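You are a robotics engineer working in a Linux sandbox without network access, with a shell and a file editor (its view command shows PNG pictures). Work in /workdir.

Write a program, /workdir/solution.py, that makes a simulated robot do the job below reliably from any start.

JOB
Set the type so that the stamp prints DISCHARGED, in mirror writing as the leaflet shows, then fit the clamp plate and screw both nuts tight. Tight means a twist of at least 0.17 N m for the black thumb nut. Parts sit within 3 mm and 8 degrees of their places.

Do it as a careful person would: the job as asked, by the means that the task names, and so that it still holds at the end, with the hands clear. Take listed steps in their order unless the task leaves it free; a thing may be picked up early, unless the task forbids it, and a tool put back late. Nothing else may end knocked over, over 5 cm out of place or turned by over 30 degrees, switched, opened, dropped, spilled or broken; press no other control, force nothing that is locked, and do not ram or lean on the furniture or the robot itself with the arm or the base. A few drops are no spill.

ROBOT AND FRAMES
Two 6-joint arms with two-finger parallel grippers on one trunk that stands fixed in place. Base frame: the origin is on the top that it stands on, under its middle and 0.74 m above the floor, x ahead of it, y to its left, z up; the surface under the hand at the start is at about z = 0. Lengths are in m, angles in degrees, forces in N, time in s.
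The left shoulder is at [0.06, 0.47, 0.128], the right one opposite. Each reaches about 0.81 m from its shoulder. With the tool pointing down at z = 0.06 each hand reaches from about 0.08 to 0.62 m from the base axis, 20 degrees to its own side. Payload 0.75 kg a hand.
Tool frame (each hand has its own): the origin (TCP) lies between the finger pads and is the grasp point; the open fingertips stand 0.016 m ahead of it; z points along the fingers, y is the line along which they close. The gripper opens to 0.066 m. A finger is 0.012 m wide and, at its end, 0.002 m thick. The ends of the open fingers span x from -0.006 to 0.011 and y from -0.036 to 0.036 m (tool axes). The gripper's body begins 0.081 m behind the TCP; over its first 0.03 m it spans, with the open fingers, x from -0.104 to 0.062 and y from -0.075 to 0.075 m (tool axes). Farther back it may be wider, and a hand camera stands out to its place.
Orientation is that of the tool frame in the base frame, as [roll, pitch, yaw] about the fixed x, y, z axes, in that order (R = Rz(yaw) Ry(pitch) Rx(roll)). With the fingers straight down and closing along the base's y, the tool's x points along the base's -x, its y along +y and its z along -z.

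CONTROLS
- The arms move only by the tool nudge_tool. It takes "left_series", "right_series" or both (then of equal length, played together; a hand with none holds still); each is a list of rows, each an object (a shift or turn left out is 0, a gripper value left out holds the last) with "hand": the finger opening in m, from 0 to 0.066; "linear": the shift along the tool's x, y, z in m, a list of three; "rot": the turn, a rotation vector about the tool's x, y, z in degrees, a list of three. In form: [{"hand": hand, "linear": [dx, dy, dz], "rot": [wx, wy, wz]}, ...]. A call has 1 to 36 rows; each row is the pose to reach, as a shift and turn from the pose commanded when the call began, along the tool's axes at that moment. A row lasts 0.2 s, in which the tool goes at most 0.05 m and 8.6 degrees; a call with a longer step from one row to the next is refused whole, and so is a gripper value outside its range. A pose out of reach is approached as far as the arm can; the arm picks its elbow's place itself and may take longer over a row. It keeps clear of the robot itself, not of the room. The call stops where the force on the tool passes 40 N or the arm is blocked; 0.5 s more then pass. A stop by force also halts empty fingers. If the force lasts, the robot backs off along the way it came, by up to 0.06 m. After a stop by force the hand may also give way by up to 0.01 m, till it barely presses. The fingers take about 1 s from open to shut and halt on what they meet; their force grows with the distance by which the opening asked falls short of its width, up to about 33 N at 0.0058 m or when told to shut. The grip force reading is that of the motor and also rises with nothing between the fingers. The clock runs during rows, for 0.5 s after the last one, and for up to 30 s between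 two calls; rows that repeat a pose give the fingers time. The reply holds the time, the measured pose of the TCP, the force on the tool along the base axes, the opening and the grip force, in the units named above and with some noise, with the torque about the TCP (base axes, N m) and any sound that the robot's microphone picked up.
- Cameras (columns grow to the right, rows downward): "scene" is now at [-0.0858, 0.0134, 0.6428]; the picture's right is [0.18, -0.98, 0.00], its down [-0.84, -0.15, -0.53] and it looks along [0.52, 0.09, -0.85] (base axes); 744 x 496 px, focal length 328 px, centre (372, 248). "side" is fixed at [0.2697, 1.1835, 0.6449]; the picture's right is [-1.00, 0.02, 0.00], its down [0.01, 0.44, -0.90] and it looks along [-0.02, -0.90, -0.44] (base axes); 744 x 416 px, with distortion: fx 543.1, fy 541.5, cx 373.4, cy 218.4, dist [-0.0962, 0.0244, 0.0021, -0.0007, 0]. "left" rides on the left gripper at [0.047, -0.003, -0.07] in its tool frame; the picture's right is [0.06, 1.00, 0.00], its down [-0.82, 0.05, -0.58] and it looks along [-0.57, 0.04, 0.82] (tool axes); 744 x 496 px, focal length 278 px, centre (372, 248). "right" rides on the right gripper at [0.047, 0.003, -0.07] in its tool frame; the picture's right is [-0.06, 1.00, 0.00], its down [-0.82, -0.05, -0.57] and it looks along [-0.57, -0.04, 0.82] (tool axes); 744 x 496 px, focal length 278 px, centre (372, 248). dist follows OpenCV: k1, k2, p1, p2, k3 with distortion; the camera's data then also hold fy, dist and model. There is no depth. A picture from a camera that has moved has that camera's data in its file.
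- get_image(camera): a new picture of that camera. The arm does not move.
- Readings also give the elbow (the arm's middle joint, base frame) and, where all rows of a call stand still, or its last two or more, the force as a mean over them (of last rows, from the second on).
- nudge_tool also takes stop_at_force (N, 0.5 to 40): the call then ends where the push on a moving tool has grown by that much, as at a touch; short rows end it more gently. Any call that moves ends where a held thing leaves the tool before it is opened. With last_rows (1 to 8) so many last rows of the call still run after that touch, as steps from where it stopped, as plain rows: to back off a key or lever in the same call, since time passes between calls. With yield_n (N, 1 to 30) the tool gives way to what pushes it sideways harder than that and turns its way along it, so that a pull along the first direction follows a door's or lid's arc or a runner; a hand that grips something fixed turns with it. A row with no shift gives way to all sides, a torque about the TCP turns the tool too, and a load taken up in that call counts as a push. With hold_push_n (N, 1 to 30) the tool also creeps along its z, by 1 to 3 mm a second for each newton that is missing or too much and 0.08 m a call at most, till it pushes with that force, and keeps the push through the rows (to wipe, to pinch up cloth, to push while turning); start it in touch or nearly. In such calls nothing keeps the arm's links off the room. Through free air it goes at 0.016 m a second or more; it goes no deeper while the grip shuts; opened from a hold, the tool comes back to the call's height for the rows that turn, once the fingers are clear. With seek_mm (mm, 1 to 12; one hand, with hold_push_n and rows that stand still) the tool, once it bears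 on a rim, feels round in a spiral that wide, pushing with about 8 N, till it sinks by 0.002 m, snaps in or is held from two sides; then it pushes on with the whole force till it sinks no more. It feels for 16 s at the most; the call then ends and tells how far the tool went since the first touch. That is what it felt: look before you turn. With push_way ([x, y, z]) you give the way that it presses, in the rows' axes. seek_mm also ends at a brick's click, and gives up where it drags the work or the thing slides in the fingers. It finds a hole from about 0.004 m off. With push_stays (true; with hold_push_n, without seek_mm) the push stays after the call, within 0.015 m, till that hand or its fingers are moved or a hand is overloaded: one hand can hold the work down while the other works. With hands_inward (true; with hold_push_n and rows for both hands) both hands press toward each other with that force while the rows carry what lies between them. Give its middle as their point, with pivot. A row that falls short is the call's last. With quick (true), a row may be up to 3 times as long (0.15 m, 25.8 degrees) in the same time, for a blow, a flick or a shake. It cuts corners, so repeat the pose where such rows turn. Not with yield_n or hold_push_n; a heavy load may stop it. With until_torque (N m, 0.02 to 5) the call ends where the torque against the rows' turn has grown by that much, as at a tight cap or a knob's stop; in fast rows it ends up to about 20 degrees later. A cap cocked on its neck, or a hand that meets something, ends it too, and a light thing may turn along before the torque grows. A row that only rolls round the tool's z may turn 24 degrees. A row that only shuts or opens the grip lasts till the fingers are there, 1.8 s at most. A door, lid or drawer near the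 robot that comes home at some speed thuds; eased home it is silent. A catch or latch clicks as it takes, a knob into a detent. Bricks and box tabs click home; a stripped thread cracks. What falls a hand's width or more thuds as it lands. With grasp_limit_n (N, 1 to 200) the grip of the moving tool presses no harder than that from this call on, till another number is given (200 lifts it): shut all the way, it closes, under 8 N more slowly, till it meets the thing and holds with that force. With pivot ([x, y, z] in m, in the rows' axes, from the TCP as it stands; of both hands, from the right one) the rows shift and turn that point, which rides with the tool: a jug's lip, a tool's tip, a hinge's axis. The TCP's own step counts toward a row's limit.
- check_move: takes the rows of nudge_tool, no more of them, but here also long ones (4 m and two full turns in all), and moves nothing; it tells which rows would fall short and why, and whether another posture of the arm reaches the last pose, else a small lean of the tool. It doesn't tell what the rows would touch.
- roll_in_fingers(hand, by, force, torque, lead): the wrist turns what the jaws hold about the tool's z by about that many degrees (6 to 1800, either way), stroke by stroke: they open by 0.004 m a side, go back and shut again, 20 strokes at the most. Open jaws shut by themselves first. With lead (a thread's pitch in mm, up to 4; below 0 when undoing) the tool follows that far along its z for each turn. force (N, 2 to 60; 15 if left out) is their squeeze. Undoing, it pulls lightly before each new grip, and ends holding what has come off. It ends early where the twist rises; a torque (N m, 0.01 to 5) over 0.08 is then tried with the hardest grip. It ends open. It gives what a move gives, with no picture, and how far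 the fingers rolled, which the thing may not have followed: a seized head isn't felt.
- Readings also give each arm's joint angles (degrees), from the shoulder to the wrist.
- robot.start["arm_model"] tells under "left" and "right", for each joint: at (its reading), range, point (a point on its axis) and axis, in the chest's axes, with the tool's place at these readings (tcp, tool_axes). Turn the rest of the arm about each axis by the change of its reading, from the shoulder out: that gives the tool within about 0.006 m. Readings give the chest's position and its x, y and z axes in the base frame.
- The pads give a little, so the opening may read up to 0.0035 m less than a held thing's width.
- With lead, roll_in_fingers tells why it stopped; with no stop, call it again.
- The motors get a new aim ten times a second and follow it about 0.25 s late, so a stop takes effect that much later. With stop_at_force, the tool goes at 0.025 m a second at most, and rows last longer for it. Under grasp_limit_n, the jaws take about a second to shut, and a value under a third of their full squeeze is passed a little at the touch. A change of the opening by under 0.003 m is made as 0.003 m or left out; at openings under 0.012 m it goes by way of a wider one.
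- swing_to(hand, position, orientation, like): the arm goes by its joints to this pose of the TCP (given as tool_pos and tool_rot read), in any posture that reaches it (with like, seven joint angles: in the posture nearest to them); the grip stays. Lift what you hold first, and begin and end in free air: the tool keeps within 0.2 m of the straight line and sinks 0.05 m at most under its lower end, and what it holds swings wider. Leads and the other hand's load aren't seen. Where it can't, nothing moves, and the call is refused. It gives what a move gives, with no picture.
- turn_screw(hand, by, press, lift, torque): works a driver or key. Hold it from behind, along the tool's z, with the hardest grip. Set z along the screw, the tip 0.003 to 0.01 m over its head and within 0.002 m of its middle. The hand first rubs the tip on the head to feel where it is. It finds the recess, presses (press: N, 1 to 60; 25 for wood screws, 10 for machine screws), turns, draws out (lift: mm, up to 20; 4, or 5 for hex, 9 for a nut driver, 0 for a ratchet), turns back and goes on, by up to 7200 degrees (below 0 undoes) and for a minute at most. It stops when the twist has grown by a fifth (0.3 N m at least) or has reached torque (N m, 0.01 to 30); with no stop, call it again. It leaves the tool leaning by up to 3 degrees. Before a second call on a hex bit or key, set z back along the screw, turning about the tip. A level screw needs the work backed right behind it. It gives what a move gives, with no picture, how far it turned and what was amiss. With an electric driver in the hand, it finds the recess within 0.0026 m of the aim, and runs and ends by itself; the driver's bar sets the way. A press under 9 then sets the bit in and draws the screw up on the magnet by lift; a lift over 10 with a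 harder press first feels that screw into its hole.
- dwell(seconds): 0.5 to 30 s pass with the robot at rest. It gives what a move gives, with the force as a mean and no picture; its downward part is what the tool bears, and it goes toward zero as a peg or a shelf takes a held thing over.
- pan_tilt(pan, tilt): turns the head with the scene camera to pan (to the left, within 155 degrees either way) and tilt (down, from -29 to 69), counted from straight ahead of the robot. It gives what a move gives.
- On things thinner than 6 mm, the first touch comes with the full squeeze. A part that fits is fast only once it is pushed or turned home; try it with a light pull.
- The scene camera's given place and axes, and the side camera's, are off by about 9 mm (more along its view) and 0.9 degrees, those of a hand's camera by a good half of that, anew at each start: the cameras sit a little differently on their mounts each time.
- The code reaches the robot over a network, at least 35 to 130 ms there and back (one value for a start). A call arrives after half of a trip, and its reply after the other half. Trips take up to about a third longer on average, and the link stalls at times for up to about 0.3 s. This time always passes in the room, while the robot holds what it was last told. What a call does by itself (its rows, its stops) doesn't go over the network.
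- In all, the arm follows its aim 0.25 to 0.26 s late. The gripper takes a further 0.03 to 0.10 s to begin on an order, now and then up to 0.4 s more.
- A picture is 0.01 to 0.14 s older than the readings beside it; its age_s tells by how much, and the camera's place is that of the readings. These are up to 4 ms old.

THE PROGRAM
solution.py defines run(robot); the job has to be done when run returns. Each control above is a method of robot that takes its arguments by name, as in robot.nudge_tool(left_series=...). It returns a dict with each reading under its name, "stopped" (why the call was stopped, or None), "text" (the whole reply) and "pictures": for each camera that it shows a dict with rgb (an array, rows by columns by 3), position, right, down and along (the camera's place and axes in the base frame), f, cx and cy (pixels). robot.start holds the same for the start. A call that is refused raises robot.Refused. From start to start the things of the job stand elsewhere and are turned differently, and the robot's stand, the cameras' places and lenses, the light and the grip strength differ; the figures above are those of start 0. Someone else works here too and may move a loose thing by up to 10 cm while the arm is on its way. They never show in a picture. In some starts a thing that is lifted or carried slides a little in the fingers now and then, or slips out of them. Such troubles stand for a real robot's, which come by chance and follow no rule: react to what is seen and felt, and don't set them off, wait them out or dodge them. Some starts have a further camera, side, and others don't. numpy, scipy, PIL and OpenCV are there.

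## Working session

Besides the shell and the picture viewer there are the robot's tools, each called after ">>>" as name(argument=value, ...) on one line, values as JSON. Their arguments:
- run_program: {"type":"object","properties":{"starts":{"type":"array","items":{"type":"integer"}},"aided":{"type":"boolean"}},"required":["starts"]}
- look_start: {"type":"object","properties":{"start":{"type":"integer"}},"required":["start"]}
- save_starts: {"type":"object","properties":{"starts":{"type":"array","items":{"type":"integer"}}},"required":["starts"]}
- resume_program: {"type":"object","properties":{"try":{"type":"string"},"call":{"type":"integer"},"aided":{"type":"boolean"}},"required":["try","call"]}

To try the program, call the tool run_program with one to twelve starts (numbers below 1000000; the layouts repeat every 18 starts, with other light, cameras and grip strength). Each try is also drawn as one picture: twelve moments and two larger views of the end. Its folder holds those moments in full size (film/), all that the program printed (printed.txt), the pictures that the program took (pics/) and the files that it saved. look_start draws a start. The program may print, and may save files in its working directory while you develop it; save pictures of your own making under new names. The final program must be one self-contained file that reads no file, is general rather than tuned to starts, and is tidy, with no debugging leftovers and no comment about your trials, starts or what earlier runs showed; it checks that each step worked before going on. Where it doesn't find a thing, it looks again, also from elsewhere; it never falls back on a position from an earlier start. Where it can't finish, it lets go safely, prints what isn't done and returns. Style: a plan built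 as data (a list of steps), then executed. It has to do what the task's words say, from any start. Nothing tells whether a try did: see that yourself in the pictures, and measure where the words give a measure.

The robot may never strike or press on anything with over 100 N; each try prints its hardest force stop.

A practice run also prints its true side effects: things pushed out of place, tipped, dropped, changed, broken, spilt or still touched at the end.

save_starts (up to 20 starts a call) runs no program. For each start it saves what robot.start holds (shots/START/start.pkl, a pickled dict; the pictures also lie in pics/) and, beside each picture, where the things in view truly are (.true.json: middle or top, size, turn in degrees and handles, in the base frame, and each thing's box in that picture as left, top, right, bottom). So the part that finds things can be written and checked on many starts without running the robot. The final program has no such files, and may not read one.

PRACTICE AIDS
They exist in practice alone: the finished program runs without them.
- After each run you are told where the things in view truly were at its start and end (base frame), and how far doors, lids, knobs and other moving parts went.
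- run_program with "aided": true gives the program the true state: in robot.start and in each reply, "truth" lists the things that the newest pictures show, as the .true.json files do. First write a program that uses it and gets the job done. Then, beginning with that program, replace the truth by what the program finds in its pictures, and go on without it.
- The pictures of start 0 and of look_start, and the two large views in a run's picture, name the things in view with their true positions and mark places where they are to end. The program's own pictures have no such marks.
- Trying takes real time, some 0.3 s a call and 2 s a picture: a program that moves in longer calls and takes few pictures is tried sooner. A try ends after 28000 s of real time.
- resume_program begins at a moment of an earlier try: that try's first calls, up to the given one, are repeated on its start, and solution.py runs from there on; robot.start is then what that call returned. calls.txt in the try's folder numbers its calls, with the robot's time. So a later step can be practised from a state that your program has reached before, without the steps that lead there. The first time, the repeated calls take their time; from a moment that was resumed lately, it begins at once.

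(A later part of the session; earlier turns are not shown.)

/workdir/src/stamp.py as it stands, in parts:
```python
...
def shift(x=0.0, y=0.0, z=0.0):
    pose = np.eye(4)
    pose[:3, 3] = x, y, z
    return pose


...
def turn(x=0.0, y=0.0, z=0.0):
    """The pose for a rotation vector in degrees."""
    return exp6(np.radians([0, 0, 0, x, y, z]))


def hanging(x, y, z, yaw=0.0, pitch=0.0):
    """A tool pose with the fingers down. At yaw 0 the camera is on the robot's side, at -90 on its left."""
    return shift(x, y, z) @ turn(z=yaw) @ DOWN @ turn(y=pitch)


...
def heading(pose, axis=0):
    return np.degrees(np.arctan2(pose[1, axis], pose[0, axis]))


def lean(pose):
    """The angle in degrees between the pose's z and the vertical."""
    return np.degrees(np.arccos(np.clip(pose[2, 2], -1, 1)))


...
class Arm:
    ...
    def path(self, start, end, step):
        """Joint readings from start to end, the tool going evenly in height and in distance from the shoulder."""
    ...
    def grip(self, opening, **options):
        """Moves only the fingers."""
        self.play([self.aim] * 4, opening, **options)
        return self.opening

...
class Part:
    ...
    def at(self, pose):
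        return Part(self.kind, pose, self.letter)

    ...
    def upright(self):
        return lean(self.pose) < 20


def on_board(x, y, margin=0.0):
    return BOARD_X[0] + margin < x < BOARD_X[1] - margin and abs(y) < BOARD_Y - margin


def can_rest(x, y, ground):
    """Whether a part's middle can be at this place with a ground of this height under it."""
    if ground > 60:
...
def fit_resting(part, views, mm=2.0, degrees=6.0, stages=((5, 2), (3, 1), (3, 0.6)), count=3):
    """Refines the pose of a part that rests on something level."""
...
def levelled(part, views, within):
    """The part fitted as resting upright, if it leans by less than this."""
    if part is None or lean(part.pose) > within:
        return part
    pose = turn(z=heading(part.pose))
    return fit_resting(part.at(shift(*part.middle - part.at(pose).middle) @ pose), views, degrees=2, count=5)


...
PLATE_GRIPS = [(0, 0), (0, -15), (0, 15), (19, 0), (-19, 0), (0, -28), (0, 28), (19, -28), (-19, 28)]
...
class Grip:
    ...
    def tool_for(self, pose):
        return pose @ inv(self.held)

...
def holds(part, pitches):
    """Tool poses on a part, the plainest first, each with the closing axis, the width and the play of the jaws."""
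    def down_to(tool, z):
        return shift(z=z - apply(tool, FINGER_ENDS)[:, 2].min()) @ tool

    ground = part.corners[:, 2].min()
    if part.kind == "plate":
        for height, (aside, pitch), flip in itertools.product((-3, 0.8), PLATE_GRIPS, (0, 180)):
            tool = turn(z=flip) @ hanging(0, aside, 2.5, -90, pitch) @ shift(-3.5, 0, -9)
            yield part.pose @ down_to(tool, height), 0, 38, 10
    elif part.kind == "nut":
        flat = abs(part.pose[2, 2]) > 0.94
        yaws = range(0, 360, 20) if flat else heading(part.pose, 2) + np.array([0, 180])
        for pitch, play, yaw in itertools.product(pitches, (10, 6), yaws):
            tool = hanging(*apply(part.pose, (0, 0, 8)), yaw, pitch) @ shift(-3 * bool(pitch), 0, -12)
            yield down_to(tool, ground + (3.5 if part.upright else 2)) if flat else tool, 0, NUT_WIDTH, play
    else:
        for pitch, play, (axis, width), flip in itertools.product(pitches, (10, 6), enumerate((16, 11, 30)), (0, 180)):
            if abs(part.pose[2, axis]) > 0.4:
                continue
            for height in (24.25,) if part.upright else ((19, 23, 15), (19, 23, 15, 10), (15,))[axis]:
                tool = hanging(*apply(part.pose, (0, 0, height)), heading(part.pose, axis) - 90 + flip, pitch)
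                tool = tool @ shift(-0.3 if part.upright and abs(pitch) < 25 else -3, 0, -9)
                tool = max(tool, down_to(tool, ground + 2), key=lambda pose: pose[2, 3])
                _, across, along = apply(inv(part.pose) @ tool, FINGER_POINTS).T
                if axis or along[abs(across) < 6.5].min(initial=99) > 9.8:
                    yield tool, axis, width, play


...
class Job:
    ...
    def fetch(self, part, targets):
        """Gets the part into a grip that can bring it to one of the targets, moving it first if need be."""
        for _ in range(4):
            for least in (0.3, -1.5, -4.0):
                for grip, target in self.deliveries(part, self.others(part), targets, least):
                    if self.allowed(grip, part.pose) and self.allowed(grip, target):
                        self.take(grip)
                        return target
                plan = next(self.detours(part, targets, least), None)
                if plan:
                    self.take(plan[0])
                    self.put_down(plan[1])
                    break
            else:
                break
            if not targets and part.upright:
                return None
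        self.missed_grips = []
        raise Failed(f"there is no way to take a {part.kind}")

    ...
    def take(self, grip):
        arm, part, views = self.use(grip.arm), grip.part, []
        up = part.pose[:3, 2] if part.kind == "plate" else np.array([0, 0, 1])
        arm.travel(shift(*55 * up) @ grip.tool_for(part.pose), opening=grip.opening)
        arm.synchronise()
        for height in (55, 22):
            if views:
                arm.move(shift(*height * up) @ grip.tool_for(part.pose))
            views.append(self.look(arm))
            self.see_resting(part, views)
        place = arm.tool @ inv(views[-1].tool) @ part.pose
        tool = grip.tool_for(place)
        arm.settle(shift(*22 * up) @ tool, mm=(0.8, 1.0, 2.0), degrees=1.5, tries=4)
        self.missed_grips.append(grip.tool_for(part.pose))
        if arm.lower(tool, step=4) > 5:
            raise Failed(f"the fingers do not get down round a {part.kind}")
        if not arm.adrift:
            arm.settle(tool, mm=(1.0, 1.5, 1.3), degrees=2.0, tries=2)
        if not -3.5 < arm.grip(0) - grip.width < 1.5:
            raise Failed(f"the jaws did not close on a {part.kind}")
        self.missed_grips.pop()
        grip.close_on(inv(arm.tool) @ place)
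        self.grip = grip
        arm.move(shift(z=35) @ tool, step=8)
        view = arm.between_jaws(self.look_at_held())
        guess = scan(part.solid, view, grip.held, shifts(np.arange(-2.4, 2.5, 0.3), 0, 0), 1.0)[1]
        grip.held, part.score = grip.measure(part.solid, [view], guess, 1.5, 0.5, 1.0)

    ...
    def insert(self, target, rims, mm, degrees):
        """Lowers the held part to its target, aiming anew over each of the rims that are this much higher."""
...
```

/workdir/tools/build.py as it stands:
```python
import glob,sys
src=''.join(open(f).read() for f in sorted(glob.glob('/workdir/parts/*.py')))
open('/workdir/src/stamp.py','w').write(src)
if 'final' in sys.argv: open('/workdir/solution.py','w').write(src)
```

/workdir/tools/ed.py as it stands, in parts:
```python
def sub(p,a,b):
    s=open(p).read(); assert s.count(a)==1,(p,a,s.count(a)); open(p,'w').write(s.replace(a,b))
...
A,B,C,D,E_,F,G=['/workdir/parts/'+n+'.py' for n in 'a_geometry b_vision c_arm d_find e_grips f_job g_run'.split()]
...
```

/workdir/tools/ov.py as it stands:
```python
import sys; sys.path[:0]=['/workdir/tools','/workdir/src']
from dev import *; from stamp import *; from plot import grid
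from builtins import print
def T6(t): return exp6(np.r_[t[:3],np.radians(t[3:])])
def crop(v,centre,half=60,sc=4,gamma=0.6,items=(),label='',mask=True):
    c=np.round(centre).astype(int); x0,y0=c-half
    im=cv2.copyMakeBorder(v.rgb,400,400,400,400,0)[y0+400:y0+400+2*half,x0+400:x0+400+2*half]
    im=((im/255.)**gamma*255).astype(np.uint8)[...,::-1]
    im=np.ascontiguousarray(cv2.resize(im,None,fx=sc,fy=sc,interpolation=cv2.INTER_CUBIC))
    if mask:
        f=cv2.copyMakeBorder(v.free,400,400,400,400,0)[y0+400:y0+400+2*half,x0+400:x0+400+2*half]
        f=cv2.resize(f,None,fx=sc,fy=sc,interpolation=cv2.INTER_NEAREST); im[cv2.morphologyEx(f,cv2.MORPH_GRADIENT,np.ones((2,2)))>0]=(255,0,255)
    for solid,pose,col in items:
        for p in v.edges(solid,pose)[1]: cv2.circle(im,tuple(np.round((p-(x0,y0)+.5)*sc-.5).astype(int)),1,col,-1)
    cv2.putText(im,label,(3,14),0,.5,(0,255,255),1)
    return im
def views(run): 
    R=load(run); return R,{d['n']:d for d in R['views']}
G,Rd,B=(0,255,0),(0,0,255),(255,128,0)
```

```bash
cd /workdir && sed -n 290,560p parts/f_job.py; cat parts/g_run.py; cat src/dev.py; cat tools/ed.py
```

```text
        """Brings the held part this high over a pose. Gives a view from there."""
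        grip, arm = self.grip, self.grip.arm
        for attempt in range(3):
            if attempt or doubt:
                self.study_held()
            tool = grip.tool_for(pose)
            if (arm.solve(tool, margin=0) is None or arm.over(tool) is None
                    or clearance(tool, grip.width, self.others(grip.part)) < -4):
                break
            if norm(arm.tool[:3, 3] - tool[:3, 3]) > height + 10:
                arm.travel(shift(z=height + 22) @ tool)
                arm.synchronise()
                if not self.still_held(self.look_at_held()):
                    continue
            arm.move(shift(z=height) @ grip.tool_for(pose), step=5)
            view = self.look_at_held()
            if self.still_held(view):
                return view
        raise Failed(f"a {grip.part.kind} has turned in the fingers")

    def let_go(self):
        """Opens the jaws and lifts them clear."""
        grip, arm = self.grip, self.grip.arm
        arm.relax()
        grip.part.pose = arm.tool @ grip.held
        arm.grip(grip.opening)
        self.grip = None
        arm.move(shift(z=45) @ arm.tool, step=8)

    def put_down(self, pose):
        """Leaves the held part in this pose, and looks at it there."""
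        grip, arm, part = self.grip, self.grip.arm, self.grip.part
        self.hover(pose, 10)
        arm.touch(grip.tool_for(pose)[2, 3])
        self.let_go()
        part.pose = shift(*(part.middle - part.at(pose).middle) * (1, 1, 0)) @ pose
        if part.kind == "slug" and part.upright and not part.letter:
            x, y, _ = part.middle
            views = [view for yaw in (-90, 0) for view in self.look_down(x, y, 105, (yaw, yaw + 45))]
            seen = upright_slug(views, x, y, pose[2, 3], reach=9)
            if not (seen and seen.letter):
                raise Failed("a slug's letter cannot be read")
            part.pose, part.letter = seen.pose, seen.letter
        else:
            self.see_resting(part, [self.look(arm)])

    def see_holder(self, view):
        """The holder's pose as this view shows it, in the arm's reckoning: it has a little play in its cradle."""
        if view.score < 0.3:
            raise Failed("the board is not where it was")
        holder, score, _ = fit([(HOLDER, view.without(self.parts))], np.eye(4),
                               spread((0.5, 0.5, 0.2), (0.1, 0.1, 0.2)), FINE)
        return self.away.tool @ inv(view.tool) @ (holder if score > 0.4 else np.eye(4))

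    def aim_at(self, target, height, doubt=False):
        """The tool pose that has the held part at a pose on the holder, by one picture of both from this height."""
        return self.see_holder(self.hover(target, height, doubt)) @ target @ inv(self.grip.held)

    def insert(self, target, rims, mm, degrees):
        """Lowers the held part to its target, aiming anew over each of the rims that are this much higher."""
        grip, arm = self.grip, self.grip.arm
        for attempt, aside in enumerate(SECOND_TRIES):
            goal = shift(*aside) @ self.aim_at(target, rims[0] + 4, doubt=attempt == 4)
            for rim in rims:
                arm.settle(shift(z=rim + 2.5) @ goal, mm, degrees, point=grip.held[:3, 3])
                if arm.sink(goal[2, 3] + rim - 3.7) > 2 and attempt % 2:
                    arm.seek(2, 8)
                if arm.tool[2, 3] > goal[2, 3] + rim - 1.7:
                    break
            else:
                if arm.sink(goal[2, 3] - 1) < 5:
                    return
            arm.move(shift(z=rims[0] + 4) @ goal, step=3)
        raise Failed(f"a {grip.part.kind} does not go into its place")

    def see_seated(self, part, seat, views):
        """Whether the views show a part in its seat."""
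        seen = fit_resting(part.at(seat), views, 0.7, 2)
        return seen.score > 0.33 and norm(seen.middle - part.at(seat).middle) < 2.5

    def straddle(self, arm, pose, opening):
        """Brings the open fingers down round something on the holder."""
        self.use(arm).travel(shift(z=30) @ pose, opening=opening)
        arm.settle(shift(z=22) @ pose, mm=(1, 1, 2), degrees=2, tries=4)
        if arm.sink(pose[2, 3]) > 4:
            raise Failed("the fingers do not get down to the holder")

    def centre(self, arm, pose):
        """Centres the open fingers on a place on the holder."""
        if arm.adrift:
            arm.synchronise()
        move = apply(self.see_holder(self.look(arm)), pose[:3, 3]) - pose[:3, 3]
        arm.settle(shift(*move) @ pose, mm=(0.6, 0.6, 1.5), degrees=(1, 1, 5), tries=5)

    def straighten(self, index):
        """Closes the jaws gently at a slot, so that a slug that leans there drops back in."""
        slot = slot_pose(index)
        for grip, _ in itertools.islice(self.deliveries(Part("slug", slot), [], [slot], -np.inf), 1):
            self.straddle(grip.arm, grip.tool_for(slot), 45)
            self.centre(grip.arm, grip.tool_for(slot))
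            grip.arm.grip(0, grasp_limit_n=12)
            grip.arm.grip(45, grasp_limit_n=200)
            grip.arm.move(shift(z=45) @ grip.arm.tool, step=8)

    def stroke(self, arm, sign, squeeze, degrees, step, torque):
        """Takes the nut on a stud and turns it on. Gives whether it resisted with this torque."""
        pose = round_nut(sign)
        pose = pose @ turn(z=-degrees / 2 - arm.roll(arm.joints_for(pose)))
        if norm(arm.tool[:3, 3] - pose[:3, 3]) > 10:
            self.straddle(arm, pose, NUT_OPENING)
        arm.twist(-degrees / 2)
        self.centre(arm, pose)
        if abs(arm.grip(0, grasp_limit_n=squeeze) - NUT_WIDTH) > 3:
            raise Failed("a nut is not on its stud")
        stopped = arm.twist(degrees / 2, step, until_torque=torque)
        arm.grip(NUT_OPENING, grasp_limit_n=200)
        return "torque" in (stopped or "")

    # the steps

    def loose(self, kind):
        return [part for part in self.parts if part.kind == kind and not part.fitted]

    def set_letter(self, index):
        letter, slot = WORD[index], slot_pose(index)
        if sum(part.fitted for part in self.parts) > index:
            return
        for part in sorted(self.loose("slug"), key=lambda part: -part.middle[1]):
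            missing = not any(other.letter == letter for other in self.loose("slug"))
            if part.middle[2] > 60 or (missing and not part.letter):
                self.fetch(part, [])
        slugs = [part for part in self.loose("slug") if part.letter == letter]
        if not slugs:
            raise Failed(f"no slug with {letter} is to be seen")
        slug = slugs[0]
        target = self.fetch(slug, same_letter(slot, letter))
        self.insert(target, [SLOT_RIM - SLOT_FLOOR], (0.35, 0.45, 1.2), 1.0)
        self.let_go()
        if not self.see_seated(slug, target, [self.look(self.away)]):
            raise Failed(f"the {letter} does not sit in its slot")
        slug.pose, slug.fitted = target, True

    def misprints(self):
        """The slots that do not show their letter the right way up."""
        unread = list(range(len(WORD)))
        for x, z, yaw in ((0, 155, -90), (-25, 170, -45), (20, 185, -110)):
            views = [view for y in (-45, 0, 45) for view in self.look_down(x, y, z, (yaw, yaw + 25))]
            for index in list(unread):
                slot = slot_pose(index)
                pose, letter, match, _ = read_letter(views, *slot[:2, 3], SLOT_FLOOR + LETTER_Z)
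                turned = wrap(heading(pose), 180 if letter in SYMMETRIC else 360)
                if match > 0.56 and letter == WORD[index] and abs(turned) < 10 and norm((pose - slot)[:2, 3]) < 2.6:
                    unread.remove(index)
            if not unread:
                break
        return unread

    def check_type(self):
        """Reads the type. From a slot on that straightening does not put right, it is taken out and set again."""
        for index in range(len(WORD)):
            self.set_letter(index)
        wrong = self.misprints()
        for index in wrong:
            self.straighten(index)
        wrong = wrong and self.misprints()
        if wrong:
            for part in self.parts:
                part.fitted = part.fitted and part.middle[1] < slot_pose(wrong[0] - 0.5)[1, 3]
            raise Failed(f"letter {wrong[0] + 1} does not read as it should")
        self.type_read = True

    def fit_plate(self):
        """Sets the plate on the studs. After a trouble the type is uncovered and read again first."""
        plates = self.loose("plate")
        if not plates:
            raise Failed("the plate is not to be seen")
        if plates[0].middle[2] > 60:
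            self.put_down(self.fetch(plates[0], [PLATE_HOME, PLATE_HOME @ turn(z=180)]))
        if not self.type_read:
            self.check_type()
        seat = shift(z=COLLAR_TOP)
        target = self.fetch(plates[0], [seat, seat @ turn(z=180)])
        self.insert(target, [SLOT_FLOOR + 28.2 - COLLAR_TOP, STUD_TOP - COLLAR_TOP], (0.4, 0.35, 1.2), (0.5, 0.4, 0.2))
        self.let_go()
        if not self.see_seated(plates[0], target, [self.look(self.away)]):
            raise Failed("the plate does not sit on its collars")
        plates[0].pose, plates[0].fitted = target, True

    def nut_on(self, sign):
        nuts = (part for part in self.parts if part.kind == "nut" and part.fitted)
        return next((nut for nut in nuts if sign * nut.middle[1] > 0), None)

    def start_nut(self, sign):
        """Sets a nut on its stud and gives it the first turn."""
        if self.nut_on(sign):
            return
        nuts = sorted(self.loose("nut"), key=lambda nut: -sign * nut.middle[1])
        if not nuts:
            raise Failed("no nut is to be seen")
        nut = nuts[0]
        target = self.fetch(nut, [shift(0, sign * STUD_Y, STUD_TOP) @ turn(z=yaw) for yaw in range(0, 360, 20)])
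        grip, arm = self.grip, self.grip.arm
        for attempt, aside in enumerate(SECOND_TRIES):
            goal = shift(*aside) @ self.aim_at(target, 6, doubt=attempt == 4)
            arm.settle(shift(z=2.5) @ goal, (0.4, 0.4, 1.2), 1.0, point=grip.held[:3, 3])
            above = arm.touch(goal[2, 3])
            if above < -1.3 or (above < 2.5 and arm.seek(2.5, 8) and arm.touch(goal[2, 3] - 2) < 2.5):
                break
            arm.move(shift(z=6) @ goal, step=3)
        else:
            raise Failed("a nut does not go onto its stud")
        nut.pose, nut.fitted, self.grip = nut_seat(sign), True, None
        arm.twist(150, until_torque=0.1)
        arm.relax()
        arm.grip(NUT_OPENING)

    def tighten_nut(self, sign):
        """Runs a nut down till it bears, tightens it, and tries it once more."""
        self.start_nut(sign)
        arm = min(self.arms.values(), key=lambda arm: (not arm.reaches(round_nut(sign)), arm is not self.away))
        for _ in range(14):
            if self.stroke(arm, sign, *RUNNING):
                self.stroke(arm, sign, *TIGHTENING)
                self.stroke(arm, sign, *TIGHTENING)
                if self.stroke(arm, sign, *PROVING):
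                    break
        else:
            raise Failed("a nut does not get tight")
        arm.move(shift(z=45) @ arm.tool, step=8)
        if not self.see_seated(self.nut_on(sign), nut_seat(sign), [self.look(arm)]):
            raise Failed("a nut does not bear on the plate")

    def lay_aside(self):
        """Puts down the part that is still held."""
        grip, arm, part = self.grip, self.grip.arm, self.grip.part
        arm.move(shift(z=max(0, 135 - arm.tool[2, 3])) @ arm.tool, step=10)
        if part.kind == "plate":
            poses = (pose for pose in (PLATE_HOME, PLATE_HOME @ turn(z=180)) if arm.reaches(grip.tool_for(pose)))
        else:
            poses = (self.spot_for(grip, rest, lambda pose: True, [arm], 30) for rest in [np.eye(4), *RESTS[part.kind]])
        pose = next((pose for pose in poses if pose is not None), None)
        if pose is not None:
            self.put_down(pose)

    def let_be(self):
        """Leaves the working hand empty and clear of everything."""
        arm = self.away
        if arm is None:
            return
        if self.grip and abs(arm.opening - self.grip.width) < 4:
            self.lay_aside()
        self.grip = None
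        arm.grip(arm.opening + 10, grasp_limit_n=200)
        arm.move(shift(z=45 * (arm.tool[2, 3] < 130)) @ arm.tool, step=10)

    def recover(self):
        """Starts afresh after a trouble: with an empty hand and a new look at everything."""
        self.type_read = False
        self.let_be()
        if self.surveys and not self.survey():
            self.park()
            self.clear_view()
            for side in SIDES:
                self.calibrate(side)
            self.survey()


def plan():
    """The job as a list of (what it does, method, arguments)."""
    return [("find the board", Job.clear_view, ()),
            *[(f"calibrate the {side} arm", Job.calibrate, (side,)) for side in SIDES],
            ("find the parts", Job.survey, ()),
            *[(f"set letter {index + 1}, {letter}", Job.set_letter, (index,)) for index, letter in enumerate(WORD)],
            ("check the type", Job.check_type, ()),
            ("fit the clamp plate", Job.fit_plate, ()),
            ("start the right nut", Job.start_nut, (-1,)),
            ("tighten the right nut", Job.tighten_nut, (-1,)),
            ("start the left nut", Job.start_nut, (1,)),
            ("tighten the left nut", Job.tighten_nut, (1,)),
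            ("take the hands clear", Job.park, ())]


def attempt(job, name, *actions):
    """Whether the actions went through. A trouble is printed."""
    try:
        for action in actions:
            action()
        return True
    except (Failed, job.robot.Refused) as trouble:
        print(f"{name}: {trouble}")
        return False


def execute(job, steps, attempts=10):
    for number, (name, method, arguments) in enumerate(steps):
        step = functools.partial(method, job, *arguments)
        if not (attempt(job, name, step) or any(attempt(job, name, job.recover, step) for _ in range(attempts - 1))):
            any(attempt(job, "let go", job.let_be, job.park) for _ in range(3))
            print("Not done:", "; ".join(name for name, _, _ in steps[number:]))
            return


def run(robot):
    execute(Job(robot), plan())
import os,resource,pickle,time,sys,traceback,cv2,numpy as np
import stamp
np.set_printoptions(precision=2,suppress=True,linewidth=190)
class Rec:
    def __init__(s,robot):
        s._r=robot; s.start=robot.start; s.Refused=robot.Refused; s.n=0; s.log=[]; s.truth={}; s.views={}; s.tag=''
    def __getattr__(s,name):
        f=getattr(s._r,name)
        def call(**kw):
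            s.n+=1
            r=f(**kw)
            if name=='get_image': s.last_truth=r.get('truth')
            s.log.append((s.n,name,{k:v for k,v in kw.items() if 'series' not in k},{k:v for k,v in r.items() if k not in('pictures','truth')}))
            return r
        return call
REC=None
_snap=stamp.Arm.snap
def meta(v):
    d={k:x for k,x in v.__dict__.items() if k not in('gradient','edge_maps','layers','rgb','free')}
    d['free']=cv2.imencode('.png',v.free)[1]; return d
def snap(a):
    v=_snap(a); v.side=a.side; v.n=a.robot.n; v.tag=a.robot.tag; v.truth=a.robot.last_truth
    os.makedirs('views',exist_ok=True); cv2.imwrite(f'views/{v.n}.png',v.rgb,[cv2.IMWRITE_PNG_COMPRESSION,1])
    a.robot.views[v.n]=meta(v); return v
stamp.Arm.snap=snap
_place=stamp.Arm.place
def place(a,v,*x,**k):
    r=_place(a,v,*x,**k); job=a.robot.job; v.mount=a.mount
    v.grip=job.grip and (job.grip.part.kind,job.grip.part.letter,job.grip.held)
    a.robot.views[v.n]=meta(v); return r
stamp.Arm.place=place
_read=stamp.Arm.read
def read(a,reply):
    a.reply=reply; return _read(a,reply)
stamp.Arm.read=read
def dump(rec,**extra):
    pickle.dump(dict(views=list(rec.views.values()),log=rec.log,**extra),open('rec.pkl','wb'))
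def view_of(d):
    rgb=cv2.imdecode(d['rgb'],-1) if 'rgb' in d else cv2.imread(f"/workdir/runs/{d['run']}/views/{d['n']}.png")
    v=stamp.View(rgb,d['focal'],d['pose']); v.free=cv2.imdecode(d['free'],-1)
    for k in d:
        if k not in('rgb','free'): setattr(v,k,d[k])
    return v
def load(run):
    R=pickle.load(open(f'/workdir/runs/{run}/rec.pkl','rb'))
    for d in R['views']: d['run']=run
    return R

def truths(R):
    out={}
    for th in [d['truth'] for d in R['views']]+[R['scene']['truth']]:
        for t in th or []:
            if 'slug' in t['name'] or 'nut' in t['name']:
                p=np.array(t['centre'])*1e3-R['H']; n=t['name'].split()[1].upper() if 'slug' in t['name'] else 'nut'
                if abs(p[1])<500: out[n,round(p[0]/8),round(p[1]/8)]=(n,p,t['yaw']+90,t['tilt'])
    L=[]
    for o in out.values():
        if all(np.linalg.norm(o[1]-l[1])>5 for l in L): L.append(o)
    return L

# ---- tracing
def brief(x):
    if isinstance(x,stamp.Part): return f"<{x.kind} {x.letter} {x.middle.round(1)} hd{stamp.heading(x.pose):.0f} ln{stamp.lean(x.pose):.0f} s{x.score:.2f}>"
    if isinstance(x,stamp.Grip): return f"<grip {x.arm.side} ax{x.axis} op{x.opening} {brief(x.part)} held {tw(x.held)}>"
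    if isinstance(x,stamp.Arm): return x.side
    if isinstance(x,stamp.View): return f"<view n{x.n} s{getattr(x,'score',0):.2f}>"
    if isinstance(x,np.ndarray) and x.shape==(4,4): return f"P{x[:3,3].round(1)}h{stamp.heading(x):.0f}l{stamp.lean(x):.0f}"
    if isinstance(x,(list,tuple)): return '['+' '.join(brief(y) for y in x)+']'
    if isinstance(x,(float,np.floating)): return f'{x:.2f}'
    return str(x)[:60]
def tw(p):
    t=stamp.log6(p); return np.r_[t[:3],np.degrees(t[3:])].round(1)
DEPTH=[0]
import builtins
def print(*a,**k):
    with open('trace.txt','a') as f: builtins.print(*a,file=f)
def loud(*a):
    print('!!',*a); builtins.print(*a)
stamp.print=loud
def trace(cls,name,after=None,before=True):
    f=getattr(cls,name)
    def g(s,*a,**k):
        rob=s.robot; t0=time.process_time()
        if before: print(' '*DEPTH[0]+f"[{rob.n}] {name} "+' '.join(brief(x) for x in a))
        DEPTH[0]+=1; old=rob.tag; rob.tag=name
        try: r=f(s,*a,**k)
        finally: DEPTH[0]-=1; rob.tag=old
        if after: print(' '*DEPTH[0]+f"[{rob.n}] {name} -> {after(s,r,*a)}"+(f" cpu{time.process_time()-t0:.0f}" if time.process_time()-t0>3 else ''))
        return r
    g.__name__=name; setattr(cls,name,g)
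def instrument():
    J=stamp.Job; A=stamp.Arm
    trace(J,'calibrate',lambda s,r,side:f"off {np.degrees(s.arms[side].offsets).round(1)} n{len(s.arms[side].sightings)}",False)
    trace(J,'survey',lambda s,r:'\n    '+'\n    '.join(brief(p) for p in s.parts if not p.fitted),False)
    pass
    trace(J,'fetch',lambda s,r,*a:brief(r)); trace(J,'take',lambda s,r,g:f'{tw(g.held)} s{g.part.score:.2f}'); trace(J,'put_down'); trace(J,'recover')
    trace(J,'see_resting',lambda s,r,p,v:brief(p)+brief(v[-1]),False)
    hd=lambda s:f"{tw(s.grip.held)} s{s.grip.part.score:.2f} w{s.grip.arm.opening:.1f} "
    trace(J,'still_held',lambda s,r,v:f"{r} "+hd(s)+brief(v),False); trace(J,'study_held',lambda s,r:hd(s),False)
    trace(A,'seek',lambda s,r,*a:f"{r} {s.tool[:3,3].round(1)} "+str([v for k,v in s.reply.items() if 'since' in k])+(s.reply['stopped'] or '')[28:60],False)
    trace(A,'twist',lambda s,r,*a:f"{a[0]:.0f} {r and r[:60]} j7 {np.degrees(s.q[5]):.1f} Mz{s.reply[s.side+'_moment'][2]} F{s.force.round(1)} {s.tool[:3,3].round(1)} w{s.opening:.1f}",False)
    trace(J,'see_holder',lambda s,r,v:f'{tw(r)} {brief(v)}',False)
    trace(A,'lower',lambda s,r,*a:f"{r:.1f} {'STOP' if s.reply['stopped'] else ''} F{s.force.round(1)} err{(s.tool[:3,3]-a[0][:3,3]).round(1)}",False)
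    trace(A,'settle',lambda s,r,*a:f"{r} {tw(inv(a[0])@s.tool)}",False)
    _ss=J.see_seated
    def ss(s,part,seat,views):
        seen=stamp.fit_resting(part.at(seat),views,0.7,2); r=_ss(s,part,seat,views)
        print(' '*DEPTH[0]+f"[{s.robot.n}] seated {r} s{seen.score:.2f} {tw(inv(seat)@seen.pose)}"); return r
    J.see_seated=ss
    trace(A,'touch',lambda s,r,*a:f"{r:.1f}",False)
    _rl=stamp.read_letter
    def rl(views,x,y,z,*a):
        r=_rl(views,x,y,z,*a)
        if sys._getframe(1).f_code.co_name=='misprints': print(f"   read {r[1]} m{r[2]:.2f} l{r[3]:.2f} hd{stamp.heading(r[0]):.0f} {(r[0][:2,3]-(x,y)).round(1)}")
        return r
    stamp.read_letter=rl
    trace(A,'allows',lambda s,r,*a:r,False)
    for n in ('straighten','check_type','fit_plate','start_nut','tighten_nut','check_all'):
        if hasattr(J,n): trace(J,n,lambda s,r,*a:'ok')
from numpy.linalg import inv,norm
def state(job):
    d={k:v for k,v in job.__dict__.items() if k!='robot'}; return d
_play=stamp.Arm.play
def play(a,aims,*x,**k):
    q0=a.q; aim0=a.aim; r=_play(a,aims,*x,**k)
    a.robot.plays.append((a.robot.n,a.side,a.robot.tag,q0,aim0,aims[-1],a.q,len(aims),r,a.lag.copy())); return r
stamp.Arm.play=play
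def save_state(job):
    rob=job.robot; job.robot=None
    for a in job.arms.values(): a.robot=None; a.finger_sightings=[]; a.reply={k:v for k,v in a.reply.items() if k not in('pictures','truth')}
    pickle.dump(job,open(f'state_{rob.n}.pkl','wb'))
    job.robot=rob
    for a in job.arms.values(): a.robot=rob
def main(robot,steps=None,attempts=None,resume=None):
    instrument(); rob=Rec(robot); rob.plays=[]
    if resume:
        job=pickle.load(open('/workdir/runs/%s/state_%d.pkl'%resume,'rb')); job.robot=rob; rob.n=resume[1]
        for a in job.arms.values(): a.robot=rob
        for p in job.parts: p.solid=stamp.SOLIDS[p.kind]
    else: job=stamp.Job(rob)
    rob.job=job
    def saving(name,f):
        def g(job,*a):
            if job.surveys: save_state(job); print(f"== [{rob.n}] {name} t={max(a.reply['t'] for a in job.arms.values()):.0f}")
            return f(job,*a)
        return g
    steps=[(n,saving(n,getattr(stamp.Job,f.__name__)),a) for n,f,a in (steps or stamp.plan())]
    try: stamp.execute(job,steps,**({'attempts':attempts} if attempts else {}))
    except Exception: loud(traceback.format_exc()[-900:])
    finally: dump(rob,plays=rob.plays); save_state(job); print('cpu',round(time.process_time()),'rss',resource.getrusage(0).ru_maxrss//1024)

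# ---- fault injection (practice only): opens the jaws in mid-carry
def inject(robot,chances,seed=0,most=None):
    rng=np.random.default_rng([seed,int(abs(sum(robot.start['left_joint angles']))*1000),int(robot.start['pictures']['scene']['rgb'].sum())%100000])
    S=dict(grip=None,left=None,count={})
    inner=stamp.Arm.play
    def play(a,aims,opening=None,**k):
        g=a.robot.job.grip
        if g is None or g.arm is not a or opening is not None or k: return inner(a,aims,opening,**k)
        if g is not S['grip']:
            kind=g.part.kind
            go=rng.random()<chances.get(kind,0) and S['count'].get(kind,0)<(most or {}).get(kind,99)
            S.update(grip=g,left=int(rng.integers(6,26 if kind=='nut' else 36)) if go else None)
        if S['left'] is None: return inner(a,aims)
        if S['left']>len(aims):
            S['left']-=len(aims); return inner(a,aims)
        n=max(S['left'],1); S['left']=None; S['count'][g.part.kind]=S['count'].get(g.part.kind,0)+1
        inner(a,aims[:n]); inner(a,[a.aim]*4,g.width+(12 if g.part.kind=='slug' else 5)); inner(a,[a.aim]*4,0)
        loud(f'DROP {g.part.kind} {g.part.letter} at {g.part.at(a.tool@g.held).middle.round()} w{a.opening:.0f}')
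        a.lose_command()
        return 'dropped on purpose'
    stamp.Arm.play=play
def sub(p,a,b):
    s=open(p).read(); assert s.count(a)==1,(p,a,s.count(a)); open(p,'w').write(s.replace(a,b))
def between(p,a,b,new):
    s=open(p).read(); i=s.index(a); j=s.index(b,i) if b else len(s); open(p,'w').write(s[:i]+new+s[j:])
A,B,C,D,E_,F,G=['/workdir/parts/'+n+'.py' for n in 'a_geometry b_vision c_arm d_find e_grips f_job g_run'.split()]
DEV='/workdir/src/dev.py'
```

```bash
cd /workdir && cat /tmp/t5.py; ls /tmp/t*.py; cat tools/harness.py; cat tools/digest.py
```

```text
import sys; sys.path.insert(0,'/workdir/tools')
from harness import *
rng=np.random.default_rng(int(sys.argv[1]))
for k in range(14):
    s=int(rng.integers(18)); job,H=make(s,1); job.type_read=True
    job.parts=[p for p in job.parts if p.letter in('N','T')]+[Part('slug',slot_pose(i),L) for i,L in enumerate(WORD)]
    for p in job.parts[2:]: p.fitted=True
    LOG.clear(); t0=time.process_time()
    try:
        if k%2:
            job.parts.append(Part('plate',shift(z=COLLAR_TOP))); job.parts[-1].fitted=True
            while True:
                x,y=rng.uniform(-100,140),rng.uniform(-250,250)
                if distances(np.array([[x,y,12.]]),FIXTURES[2:])[0]>16 and all(norm(p.middle[:2]-(x,y))>30 for p in job.parts): break
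            rest=(ON_RIM,UPSIDE_DOWN)[k//2%2]; nut=Part('nut',shift(x,y,10)@turn(z=rng.uniform(0,360))@rest); job.parts.append(nut); what=f'nut {x:.0f},{y:.0f} ln{lean(nut.pose):.0f}'
            start_nut(job,1)
        else:
            x,z,roll=[(-2.4,98.7,-38),(2.4,98.7,38),(-9,96,-60),(9,96,60),(3,104.5,0),(93,17.2,-14),(0,97.5,8)][k//2]
            job.parts.append(Part('plate',shift(x,1,z)@turn(y=roll)@shift(z=-2.5))); what=f'plate {x} {roll}'
            job.fit_plate()
    except Failed as e: LOG.append(f'FAIL({e})')
    print(s,H[:2].round(),what,' '.join(LOG),f'{time.process_time()-t0:.0f}s',flush=True)
/tmp/t.py
/tmp/t1.py
/tmp/t2.py
/tmp/t3.py
/tmp/t4.py
/tmp/t5.py
import sys,json,pickle,time; sys.path[:0]=['/workdir/src','/workdir/tools']
import numpy as np, stamp
from stamp import *
import dev
from builtins import print
class Fake:
    class Refused(Exception): pass
    def __init__(s,st): s.start=st
def layout(s):
    th={}
    for c in ['scene','left','right','side']:
        try: d=json.load(open(f'/workdir/shots/{s}/pics/000_{c}.true.json'))
        except: continue
        for t in d['things']: th[(t['name'],tuple(t['centre']))]=t
    return list(th.values())
def make(s,seed=0):
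    rng=np.random.default_rng(seed+s)
    st=pickle.load(open(f'/workdir/shots/{s}/start.pkl','rb')); job=Job(Fake(st)); T=layout(s)
    H=next(np.array(t['centre'])*(1e3,1e3,0) for t in T if 'holder' in t['name'])
    for a in job.arms.values():
        a.base=shift(*-H); a.offsets=np.radians(rng.normal(0,1.5,6))*(seed>0)
    for t in T:
        c=np.array(t['centre'])*1e3-H; g=10*(t['foot_top_z'][0]>0.005)
        if 'slug' in t['name']:
            L=t['name'].split()[1].upper()
            if t['tilt']<30: p=Part('slug',shift(c[0],c[1],t['foot_top_z'][0]*1e3)@turn(z=t['yaw']+90),L)
            else:
                rest=ON_SIDE if abs(t['tilt']-90)<4 else ON_EDGE
                p=Part('slug',shift(c[0],c[1],g)@turn(z=t['yaw']+90+180*(seed%2))@rest,None)
            p.true=L; job.parts.append(p)
        elif 'nut' in t['name']: job.parts.append(Part('nut',shift(c[0],c[1],t['foot_top_z'][0]*1e3)))
    job.parts.append(Part('plate',PLATE_HOME.copy()))
    for L,(x,y) in (('N',(45,-180)),('T',(-55,180))):
        if not any(p.letter==L for p in job.parts): job.parts.append(Part('slug',shift(x,y,10),L))
    return job,H
LOG=[]
def pitch(t): return 180-lean(t)
def take(job,grip):
    job.grip=grip; t=grip.tool_for(grip.part.pose)
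    LOG.append(f"{grip.arm.side[0]}{pitch(t):.0f}/{clearance(t,grip.opening,job.others(grip.part)):.0f}"+('' if grip.opening-grip.width==10 else 'n'))
def put_down(job,pose):
    p=job.grip.part; was=p.upright; p.pose=pose; job.grip=None; LOG.append('>' if was or not p.upright else '^')
    if p.upright and p.kind=='slug': p.letter=getattr(p,'true',p.letter)
def insert(job,target,*a): job.grip.part.pose=target
Job.take=take; Job.put_down=put_down; Job.insert=insert; Job.use=lambda j,a:a; Arm.allows=lambda a,*p:True
Job.let_go=lambda j:setattr(j,'grip',None); Job.look=lambda j,a:None; Job.see_seated=lambda *a:True
def start_nut(job,sign):
    nut=sorted(job.loose("nut"), key=lambda nut: -sign * nut.middle[1])[0]
    job.fetch(nut,[shift(0, sign * STUD_Y, STUD_TOP) @ turn(z=yaw) for yaw in range(0, 360, 20)])
    nut.pose,nut.fitted=nut_seat(sign),True; job.grip=None
    LOG.append(''.join(a.side[0] for a in job.arms.values() if a.reaches(round_nut(sign))).upper())
if __name__=='__main__':
  seed=int(sys.argv[1])
  for s in [int(a) for a in sys.argv[2:]] or range(18):
    job,H=make(s,seed); job.type_read=True; out=f'{s:2d} {H[:2].round()} '; T0=time.process_time(); n=0
    for name,f,a in [(L,Job.set_letter,(i,)) for i,L in enumerate(WORD)]+[('P',Job.fit_plate,()),('n',start_nut,(-1,)),('n',start_nut,(1,))]:
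        LOG.clear(); t0=time.process_time()
        try: f(job,*a)
        except Failed as e: LOG.append(f'FAIL({e})')
        dt=time.process_time()-t0; n+=sum('/' in l for l in LOG)
        out+=f"{name}:{''.join(LOG)}"+(f'({dt:.0f}s)' if dt>4 else '')+' '
    print(out,f'| {n} picks {time.process_time()-T0:.0f}s',flush=True)
import sys,glob,re
for f in sorted(glob.glob(f'/workdir/runs/{sys.argv[1]}_*/trace.txt')):
    T=open(f).read().split('\n')
    seeks=sum('seek ->' in l for l in T); st=sum('study_held' in l for l in T)
    nut=[]; on=False
    for l in T:
        if l.startswith('=='): on='start the' in l
        if on and ('touch ->' in l or 'seek ->' in l): nut.append(l.split('-> ')[1].split()[0])
    prov=[re.sub(r'.*-> (\d+) (None|stopped in row (\d+)).*',lambda m:m[1]+':'+(m[3] or '-'),l) for l in T if re.search(r'twist -> (18|9) ',l)]
    seat=[float(l.split(' s')[2].split()[0]) for l in T if '] seated' in l]
    rd=[float(l.split(' m')[1].split()[0]) for l in T if l.startswith('   read')]
    print(f.split('/')[-2][4:],'seeks',seeks,'study',st,'nut',' '.join(nut),'| tight',' '.join(prov),'| seat',min(seat,default=0),'read',min(rd,default=0),len(rd),T[-2])
```

```bash
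cd /workdir && cat /tmp/t4.py; echo ----; cat /tmp/t3.py; echo ----; cat tools/surv.py
```

```text
import sys; sys.path.insert(0,'/workdir/tools')
from surv import *
import types
OLD=Solid([box((-x, x), (-y, y), (0, NUT_HEIGHT), 0) for x, y, *_ in ring(0, 0, 0, 12.1, 24)[1:6]],[ring(0, 0, NUT_HEIGHT, 12.2, 40), ring(0, 0, 0.7, 12.2, 40), ring(0, 0, NUT_HEIGHT, 3.6, 12)])
D=[]
for run in sorted(glob.glob('/workdir/runs/030_*')+glob.glob('/workdir/runs/029_*')):
    run=run.split('/')[-1]; R,V=views(run)
    for d in V.values():
        if d.get('grip') and d['grip'][0]=='nut':
            v=view_of(d); inner=Arm.between_jaws(types.SimpleNamespace(mount=d['mount']),v); held=d['grip'][2]
            a=Grip.measure(None,OLD,[inner],held,0.4,0.3,0.6); b=Grip.measure(None,NUT,[inner],held,0.4,0.3,0.6)
            D.append([*(b[0]-a[0])[:3,3],a[1],b[1]])
D=np.array(D); print(len(D),D.mean(0),D.std(0),D.min(0),np.sort(D[:,4])[:8],np.sort(D[:,3])[:8])
----
import sys; sys.path.insert(0,'/workdir/tools')
from surv import *
import stamp
def choose(self,guesses,degrees):
    parts=[Part(self.kind,g) for g in guesses]; out=[]
    for part in parts:
        bv=best_views(self.views, part.middle, 6)
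        part.pose, part.score, _ = fit([(part.solid,v) for v in bv], part.pose, spread(3, degrees))
        if part.score<0.4: continue
        ins=[];outs=[]
        for v in bv:
            m=self.maps[self.views.index(v)]; px=np.clip(v.project(apply(part.pose,self.probes))+.5,0,v.size-1).astype(int); c=m[px[:,1],px[:,0]]+self.EVEN
            ins.append(c[self.weights>0].mean()); outs.append(c[self.weights<0].mean())
        out.append((part,self.merits(part.pose[None])[0],np.mean(ins),np.mean(outs),len(bv)))
    out.sort(key=lambda o:-o[0].score); seen=[]
    for p,m,i,o,n in out:
        if all(norm(p.middle-s)>12 for s in seen): seen.append(p.middle); print(f'    {p.middle.round()} ln{lean(p.pose):.0f} s{p.score:.2f} m{m:.2f} in{i:.2f} out{o:.2f} n{n}')
ColourSearch.choose=choose
run,lo=sys.argv[1],int(sys.argv[2])
for S in surveys(run):
    if S[0]['n']<lo: continue
    vs=[view_of(d) for d in S]; print(run,S[0]['n']); find_stray_nut(vs,list(nuts_on_studs(vs)))
----
import sys; sys.path.insert(0,'/workdir/tools')
from ov import *
import glob,time,re
def surveys(run):
    R,V=views(run); ends=[int(x) for x in re.findall(r'\[(\d+)\] survey ->',open(f'/workdir/runs/{run}/trace.txt').read())]
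    return [[d for n,d in V.items() if d['tag']=='survey' and a<n<=b] for a,b in zip([0]+ends,ends)]
def desc(p):
    if p is None: return 'None'
    q=p.pose; return f"{p.middle.round(1)} yaw{wrap(heading(q,1)-90,180):.1f} n{q[:3,2].round(2)} s{p.score:.2f}"
```

```bash
cd /workdir && export OMP_NUM_THREADS=1 && python - <<'E'
import sys; sys.path.insert(0,'tools')
from ed import *
sub(E_,'''        for height, (aside, pitch), flip in itertools.product((-3, 0.8), PLATE_GRIPS, (0, 180)):
            tool = turn(z=flip) @ hanging(0, aside, 2.5, -90, pitch) @ shift(-3.5, 0, -9)
            yield part.pose @ down_to(tool, height), 0, 38, 10
''','''        poses = [part.pose, part.level.pose][:1 + part.upright]
        for pose, height, (aside, pitch), flip in itertools.product(poses, (-3, 0.8), PLATE_GRIPS, (0, 180)):
            tool = turn(z=flip) @ hanging(0, aside, 2.5, -90, pitch) @ shift(-3.5, 0, -9)
            yield pose @ down_to(tool, height), 0, 38, 10
''')
sub(D,'''        return lean(self.pose) < 20

''','''        return lean(self.pose) < 20

    @property
    def level(self):
        """This part without its lean."""
        pose = turn(z=heading(self.pose))
        return self.at(shift(*self.middle - self.at(pose).middle) @ pose)

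''')
sub(D,'''    pose = turn(z=heading(part.pose))
    return fit_resting(part.at(shift(*part.middle - part.at(pose).middle) @ pose), views, degrees=2, count=5)
''','''    return fit_resting(part.level, views, degrees=2, count=5)
''')
sub(F,'''        up = part.pose[:3, 2] if part.kind == "plate" else np.array([0, 0, 1])
''','''        up = np.cross(grip.tool_for(part.pose)[:3, 1], part.pose[:3, 1]) if part.kind == "plate" else np.eye(3)[2]
        up = up * np.sign(up[2])
''')
sub(F,"        for _ in range(4):\n            for least","        for _ in range(6):\n            for least")
E
python tools/build.py; (python /tmp/t5.py 1 > /tmp/o1.txt 2>&1 &) ; python /tmp/t3.py 031_start137 0 2>&1 | tail -50; sleep 60; cat /tmp/o1.txt
```

```text
031_start137 29
    [ 75. 211.  16.] ln0 s0.74 m0.44 in0.93 out0.46 n6
    [-74. -69.  19.] ln145 s0.42 m0.38 in0.62 out0.33 n6
031_start137 206
    [ 75. 211.  16.] ln2 s0.75 m0.47 in0.95 out0.45 n6
031_start137 279
    [ 75. 211.  16.] ln1 s0.69 m0.44 in0.68 out0.38 n6
    [  6. -63.  84.] ln61 s0.46 m0.28 in0.69 out0.33 n6
031_start137 409
    [ 75. 211.  16.] ln1 s0.73 m0.47 in0.93 out0.46 n6
031_start137 594
    [ 75. 211.  16.] ln2 s0.74 m0.47 in0.94 out0.46 n6
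031_start137 681
    [ 75. 211.  16.] ln1 s0.70 m0.43 in0.68 out0.39 n6
    [ 52. -86.  22.] ln89 s0.48 m0.36 in0.70 out0.40 n6
031_start137 727
    [87. 83. 16.] ln1 s0.69 m0.51 in0.98 out0.52 n6
    [ 52. -87.  22.] ln90 s0.62 m0.46 in0.82 out0.36 n6
    [25. 72. 78.] ln92 s0.51 m0.22 in0.50 out0.15 n6
031_start137 797
    [ 52. -86.  23.] ln91 s0.42 m0.38 in0.69 out0.31 n6
    [ 63. -16.  18.] ln118 s0.42 m0.54 in0.88 out0.22 n6
031_start137 828
    [ 57. -17.  16.] ln2 s0.74 m0.41 in0.56 out0.30 n6
    [ 52. -86.  22.] ln89 s0.49 m0.35 in0.71 out0.41 n6
    [ 5. 55. 86.] ln58 s0.45 m0.16 in0.55 out0.36 n6
031_start137 953
    [ 52. -86.  23.] ln90 s0.63 m0.47 in0.82 out0.35 n6
031_start137 984
    [ 52. -86.  23.] ln90 s0.45 m0.35 in0.64 out0.30 n6
031_start137 1015
    [ 52. -86.  22.] ln89 s0.47 m0.35 in0.70 out0.42 n6
    [  2. -59.  87.] ln118 s0.41 m0.19 in0.54 out0.34 n6
    [-0. 54. 83.] ln118 s0.40 m0.26 in0.64 out0.35 n6
031_start137 1046
    [ 52. -87.  22.] ln90 s0.63 m0.47 in0.80 out0.33 n6
031_start137 1077
    [ 52. -87.  23.] ln89 s0.44 m0.36 in0.65 out0.33 n6
031_start137 1108
    [ 52. -86.  22.] ln89 s0.47 m0.34 in0.71 out0.43 n6
8 [235. -25.] plate -2.4 -38 l38/1 ^ r0/4 0s
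9 [185.  25.] nut 128,-178 ln90 r33/6 ^ r0/2 > l0/2 L 3s
4 [335.  75.] plate 2.4 38 l38/1 ^ l0/4 0s
5 [185. -25.] nut 2,164 ln180 l33/1 > l10/1 > l33/6 ^ l0/2 L 1s
11 [185. -25.] plate -9 -60 r64/-0 ^ r0/4 1s
9 [185.  25.] nut -93,127 ln90 l0/1n > l33/1 ^ l0/2 L 0s
14 [235. -25.] plate 9 60 r60/-0 ^ r0/4 1s
5 [185. -25.] nut 89,-98 ln180 r28/1 > r33/1 ^ r0/2 > l0/2 L 5s
17 [235. -25.] plate 3 0 r0/12 > r0/4 0s
2 [185.  25.] nut -3,-148 ln90 FAIL(there is no way to take a nut) 0s
0 [285.  25.] plate 93 -14 l0/1 0s
13 [185.  25.] nut 135,231 ln180 l33/1 > l0/8 > l33/6 ^ l0/2 L 0s
5 [185. -25.] plate 0 8 r8/10 > r0/4 0s
9 [185.  25.] nut 133,8 ln90 l0/2 > r33/6 ^ l0/2 L 2s
```

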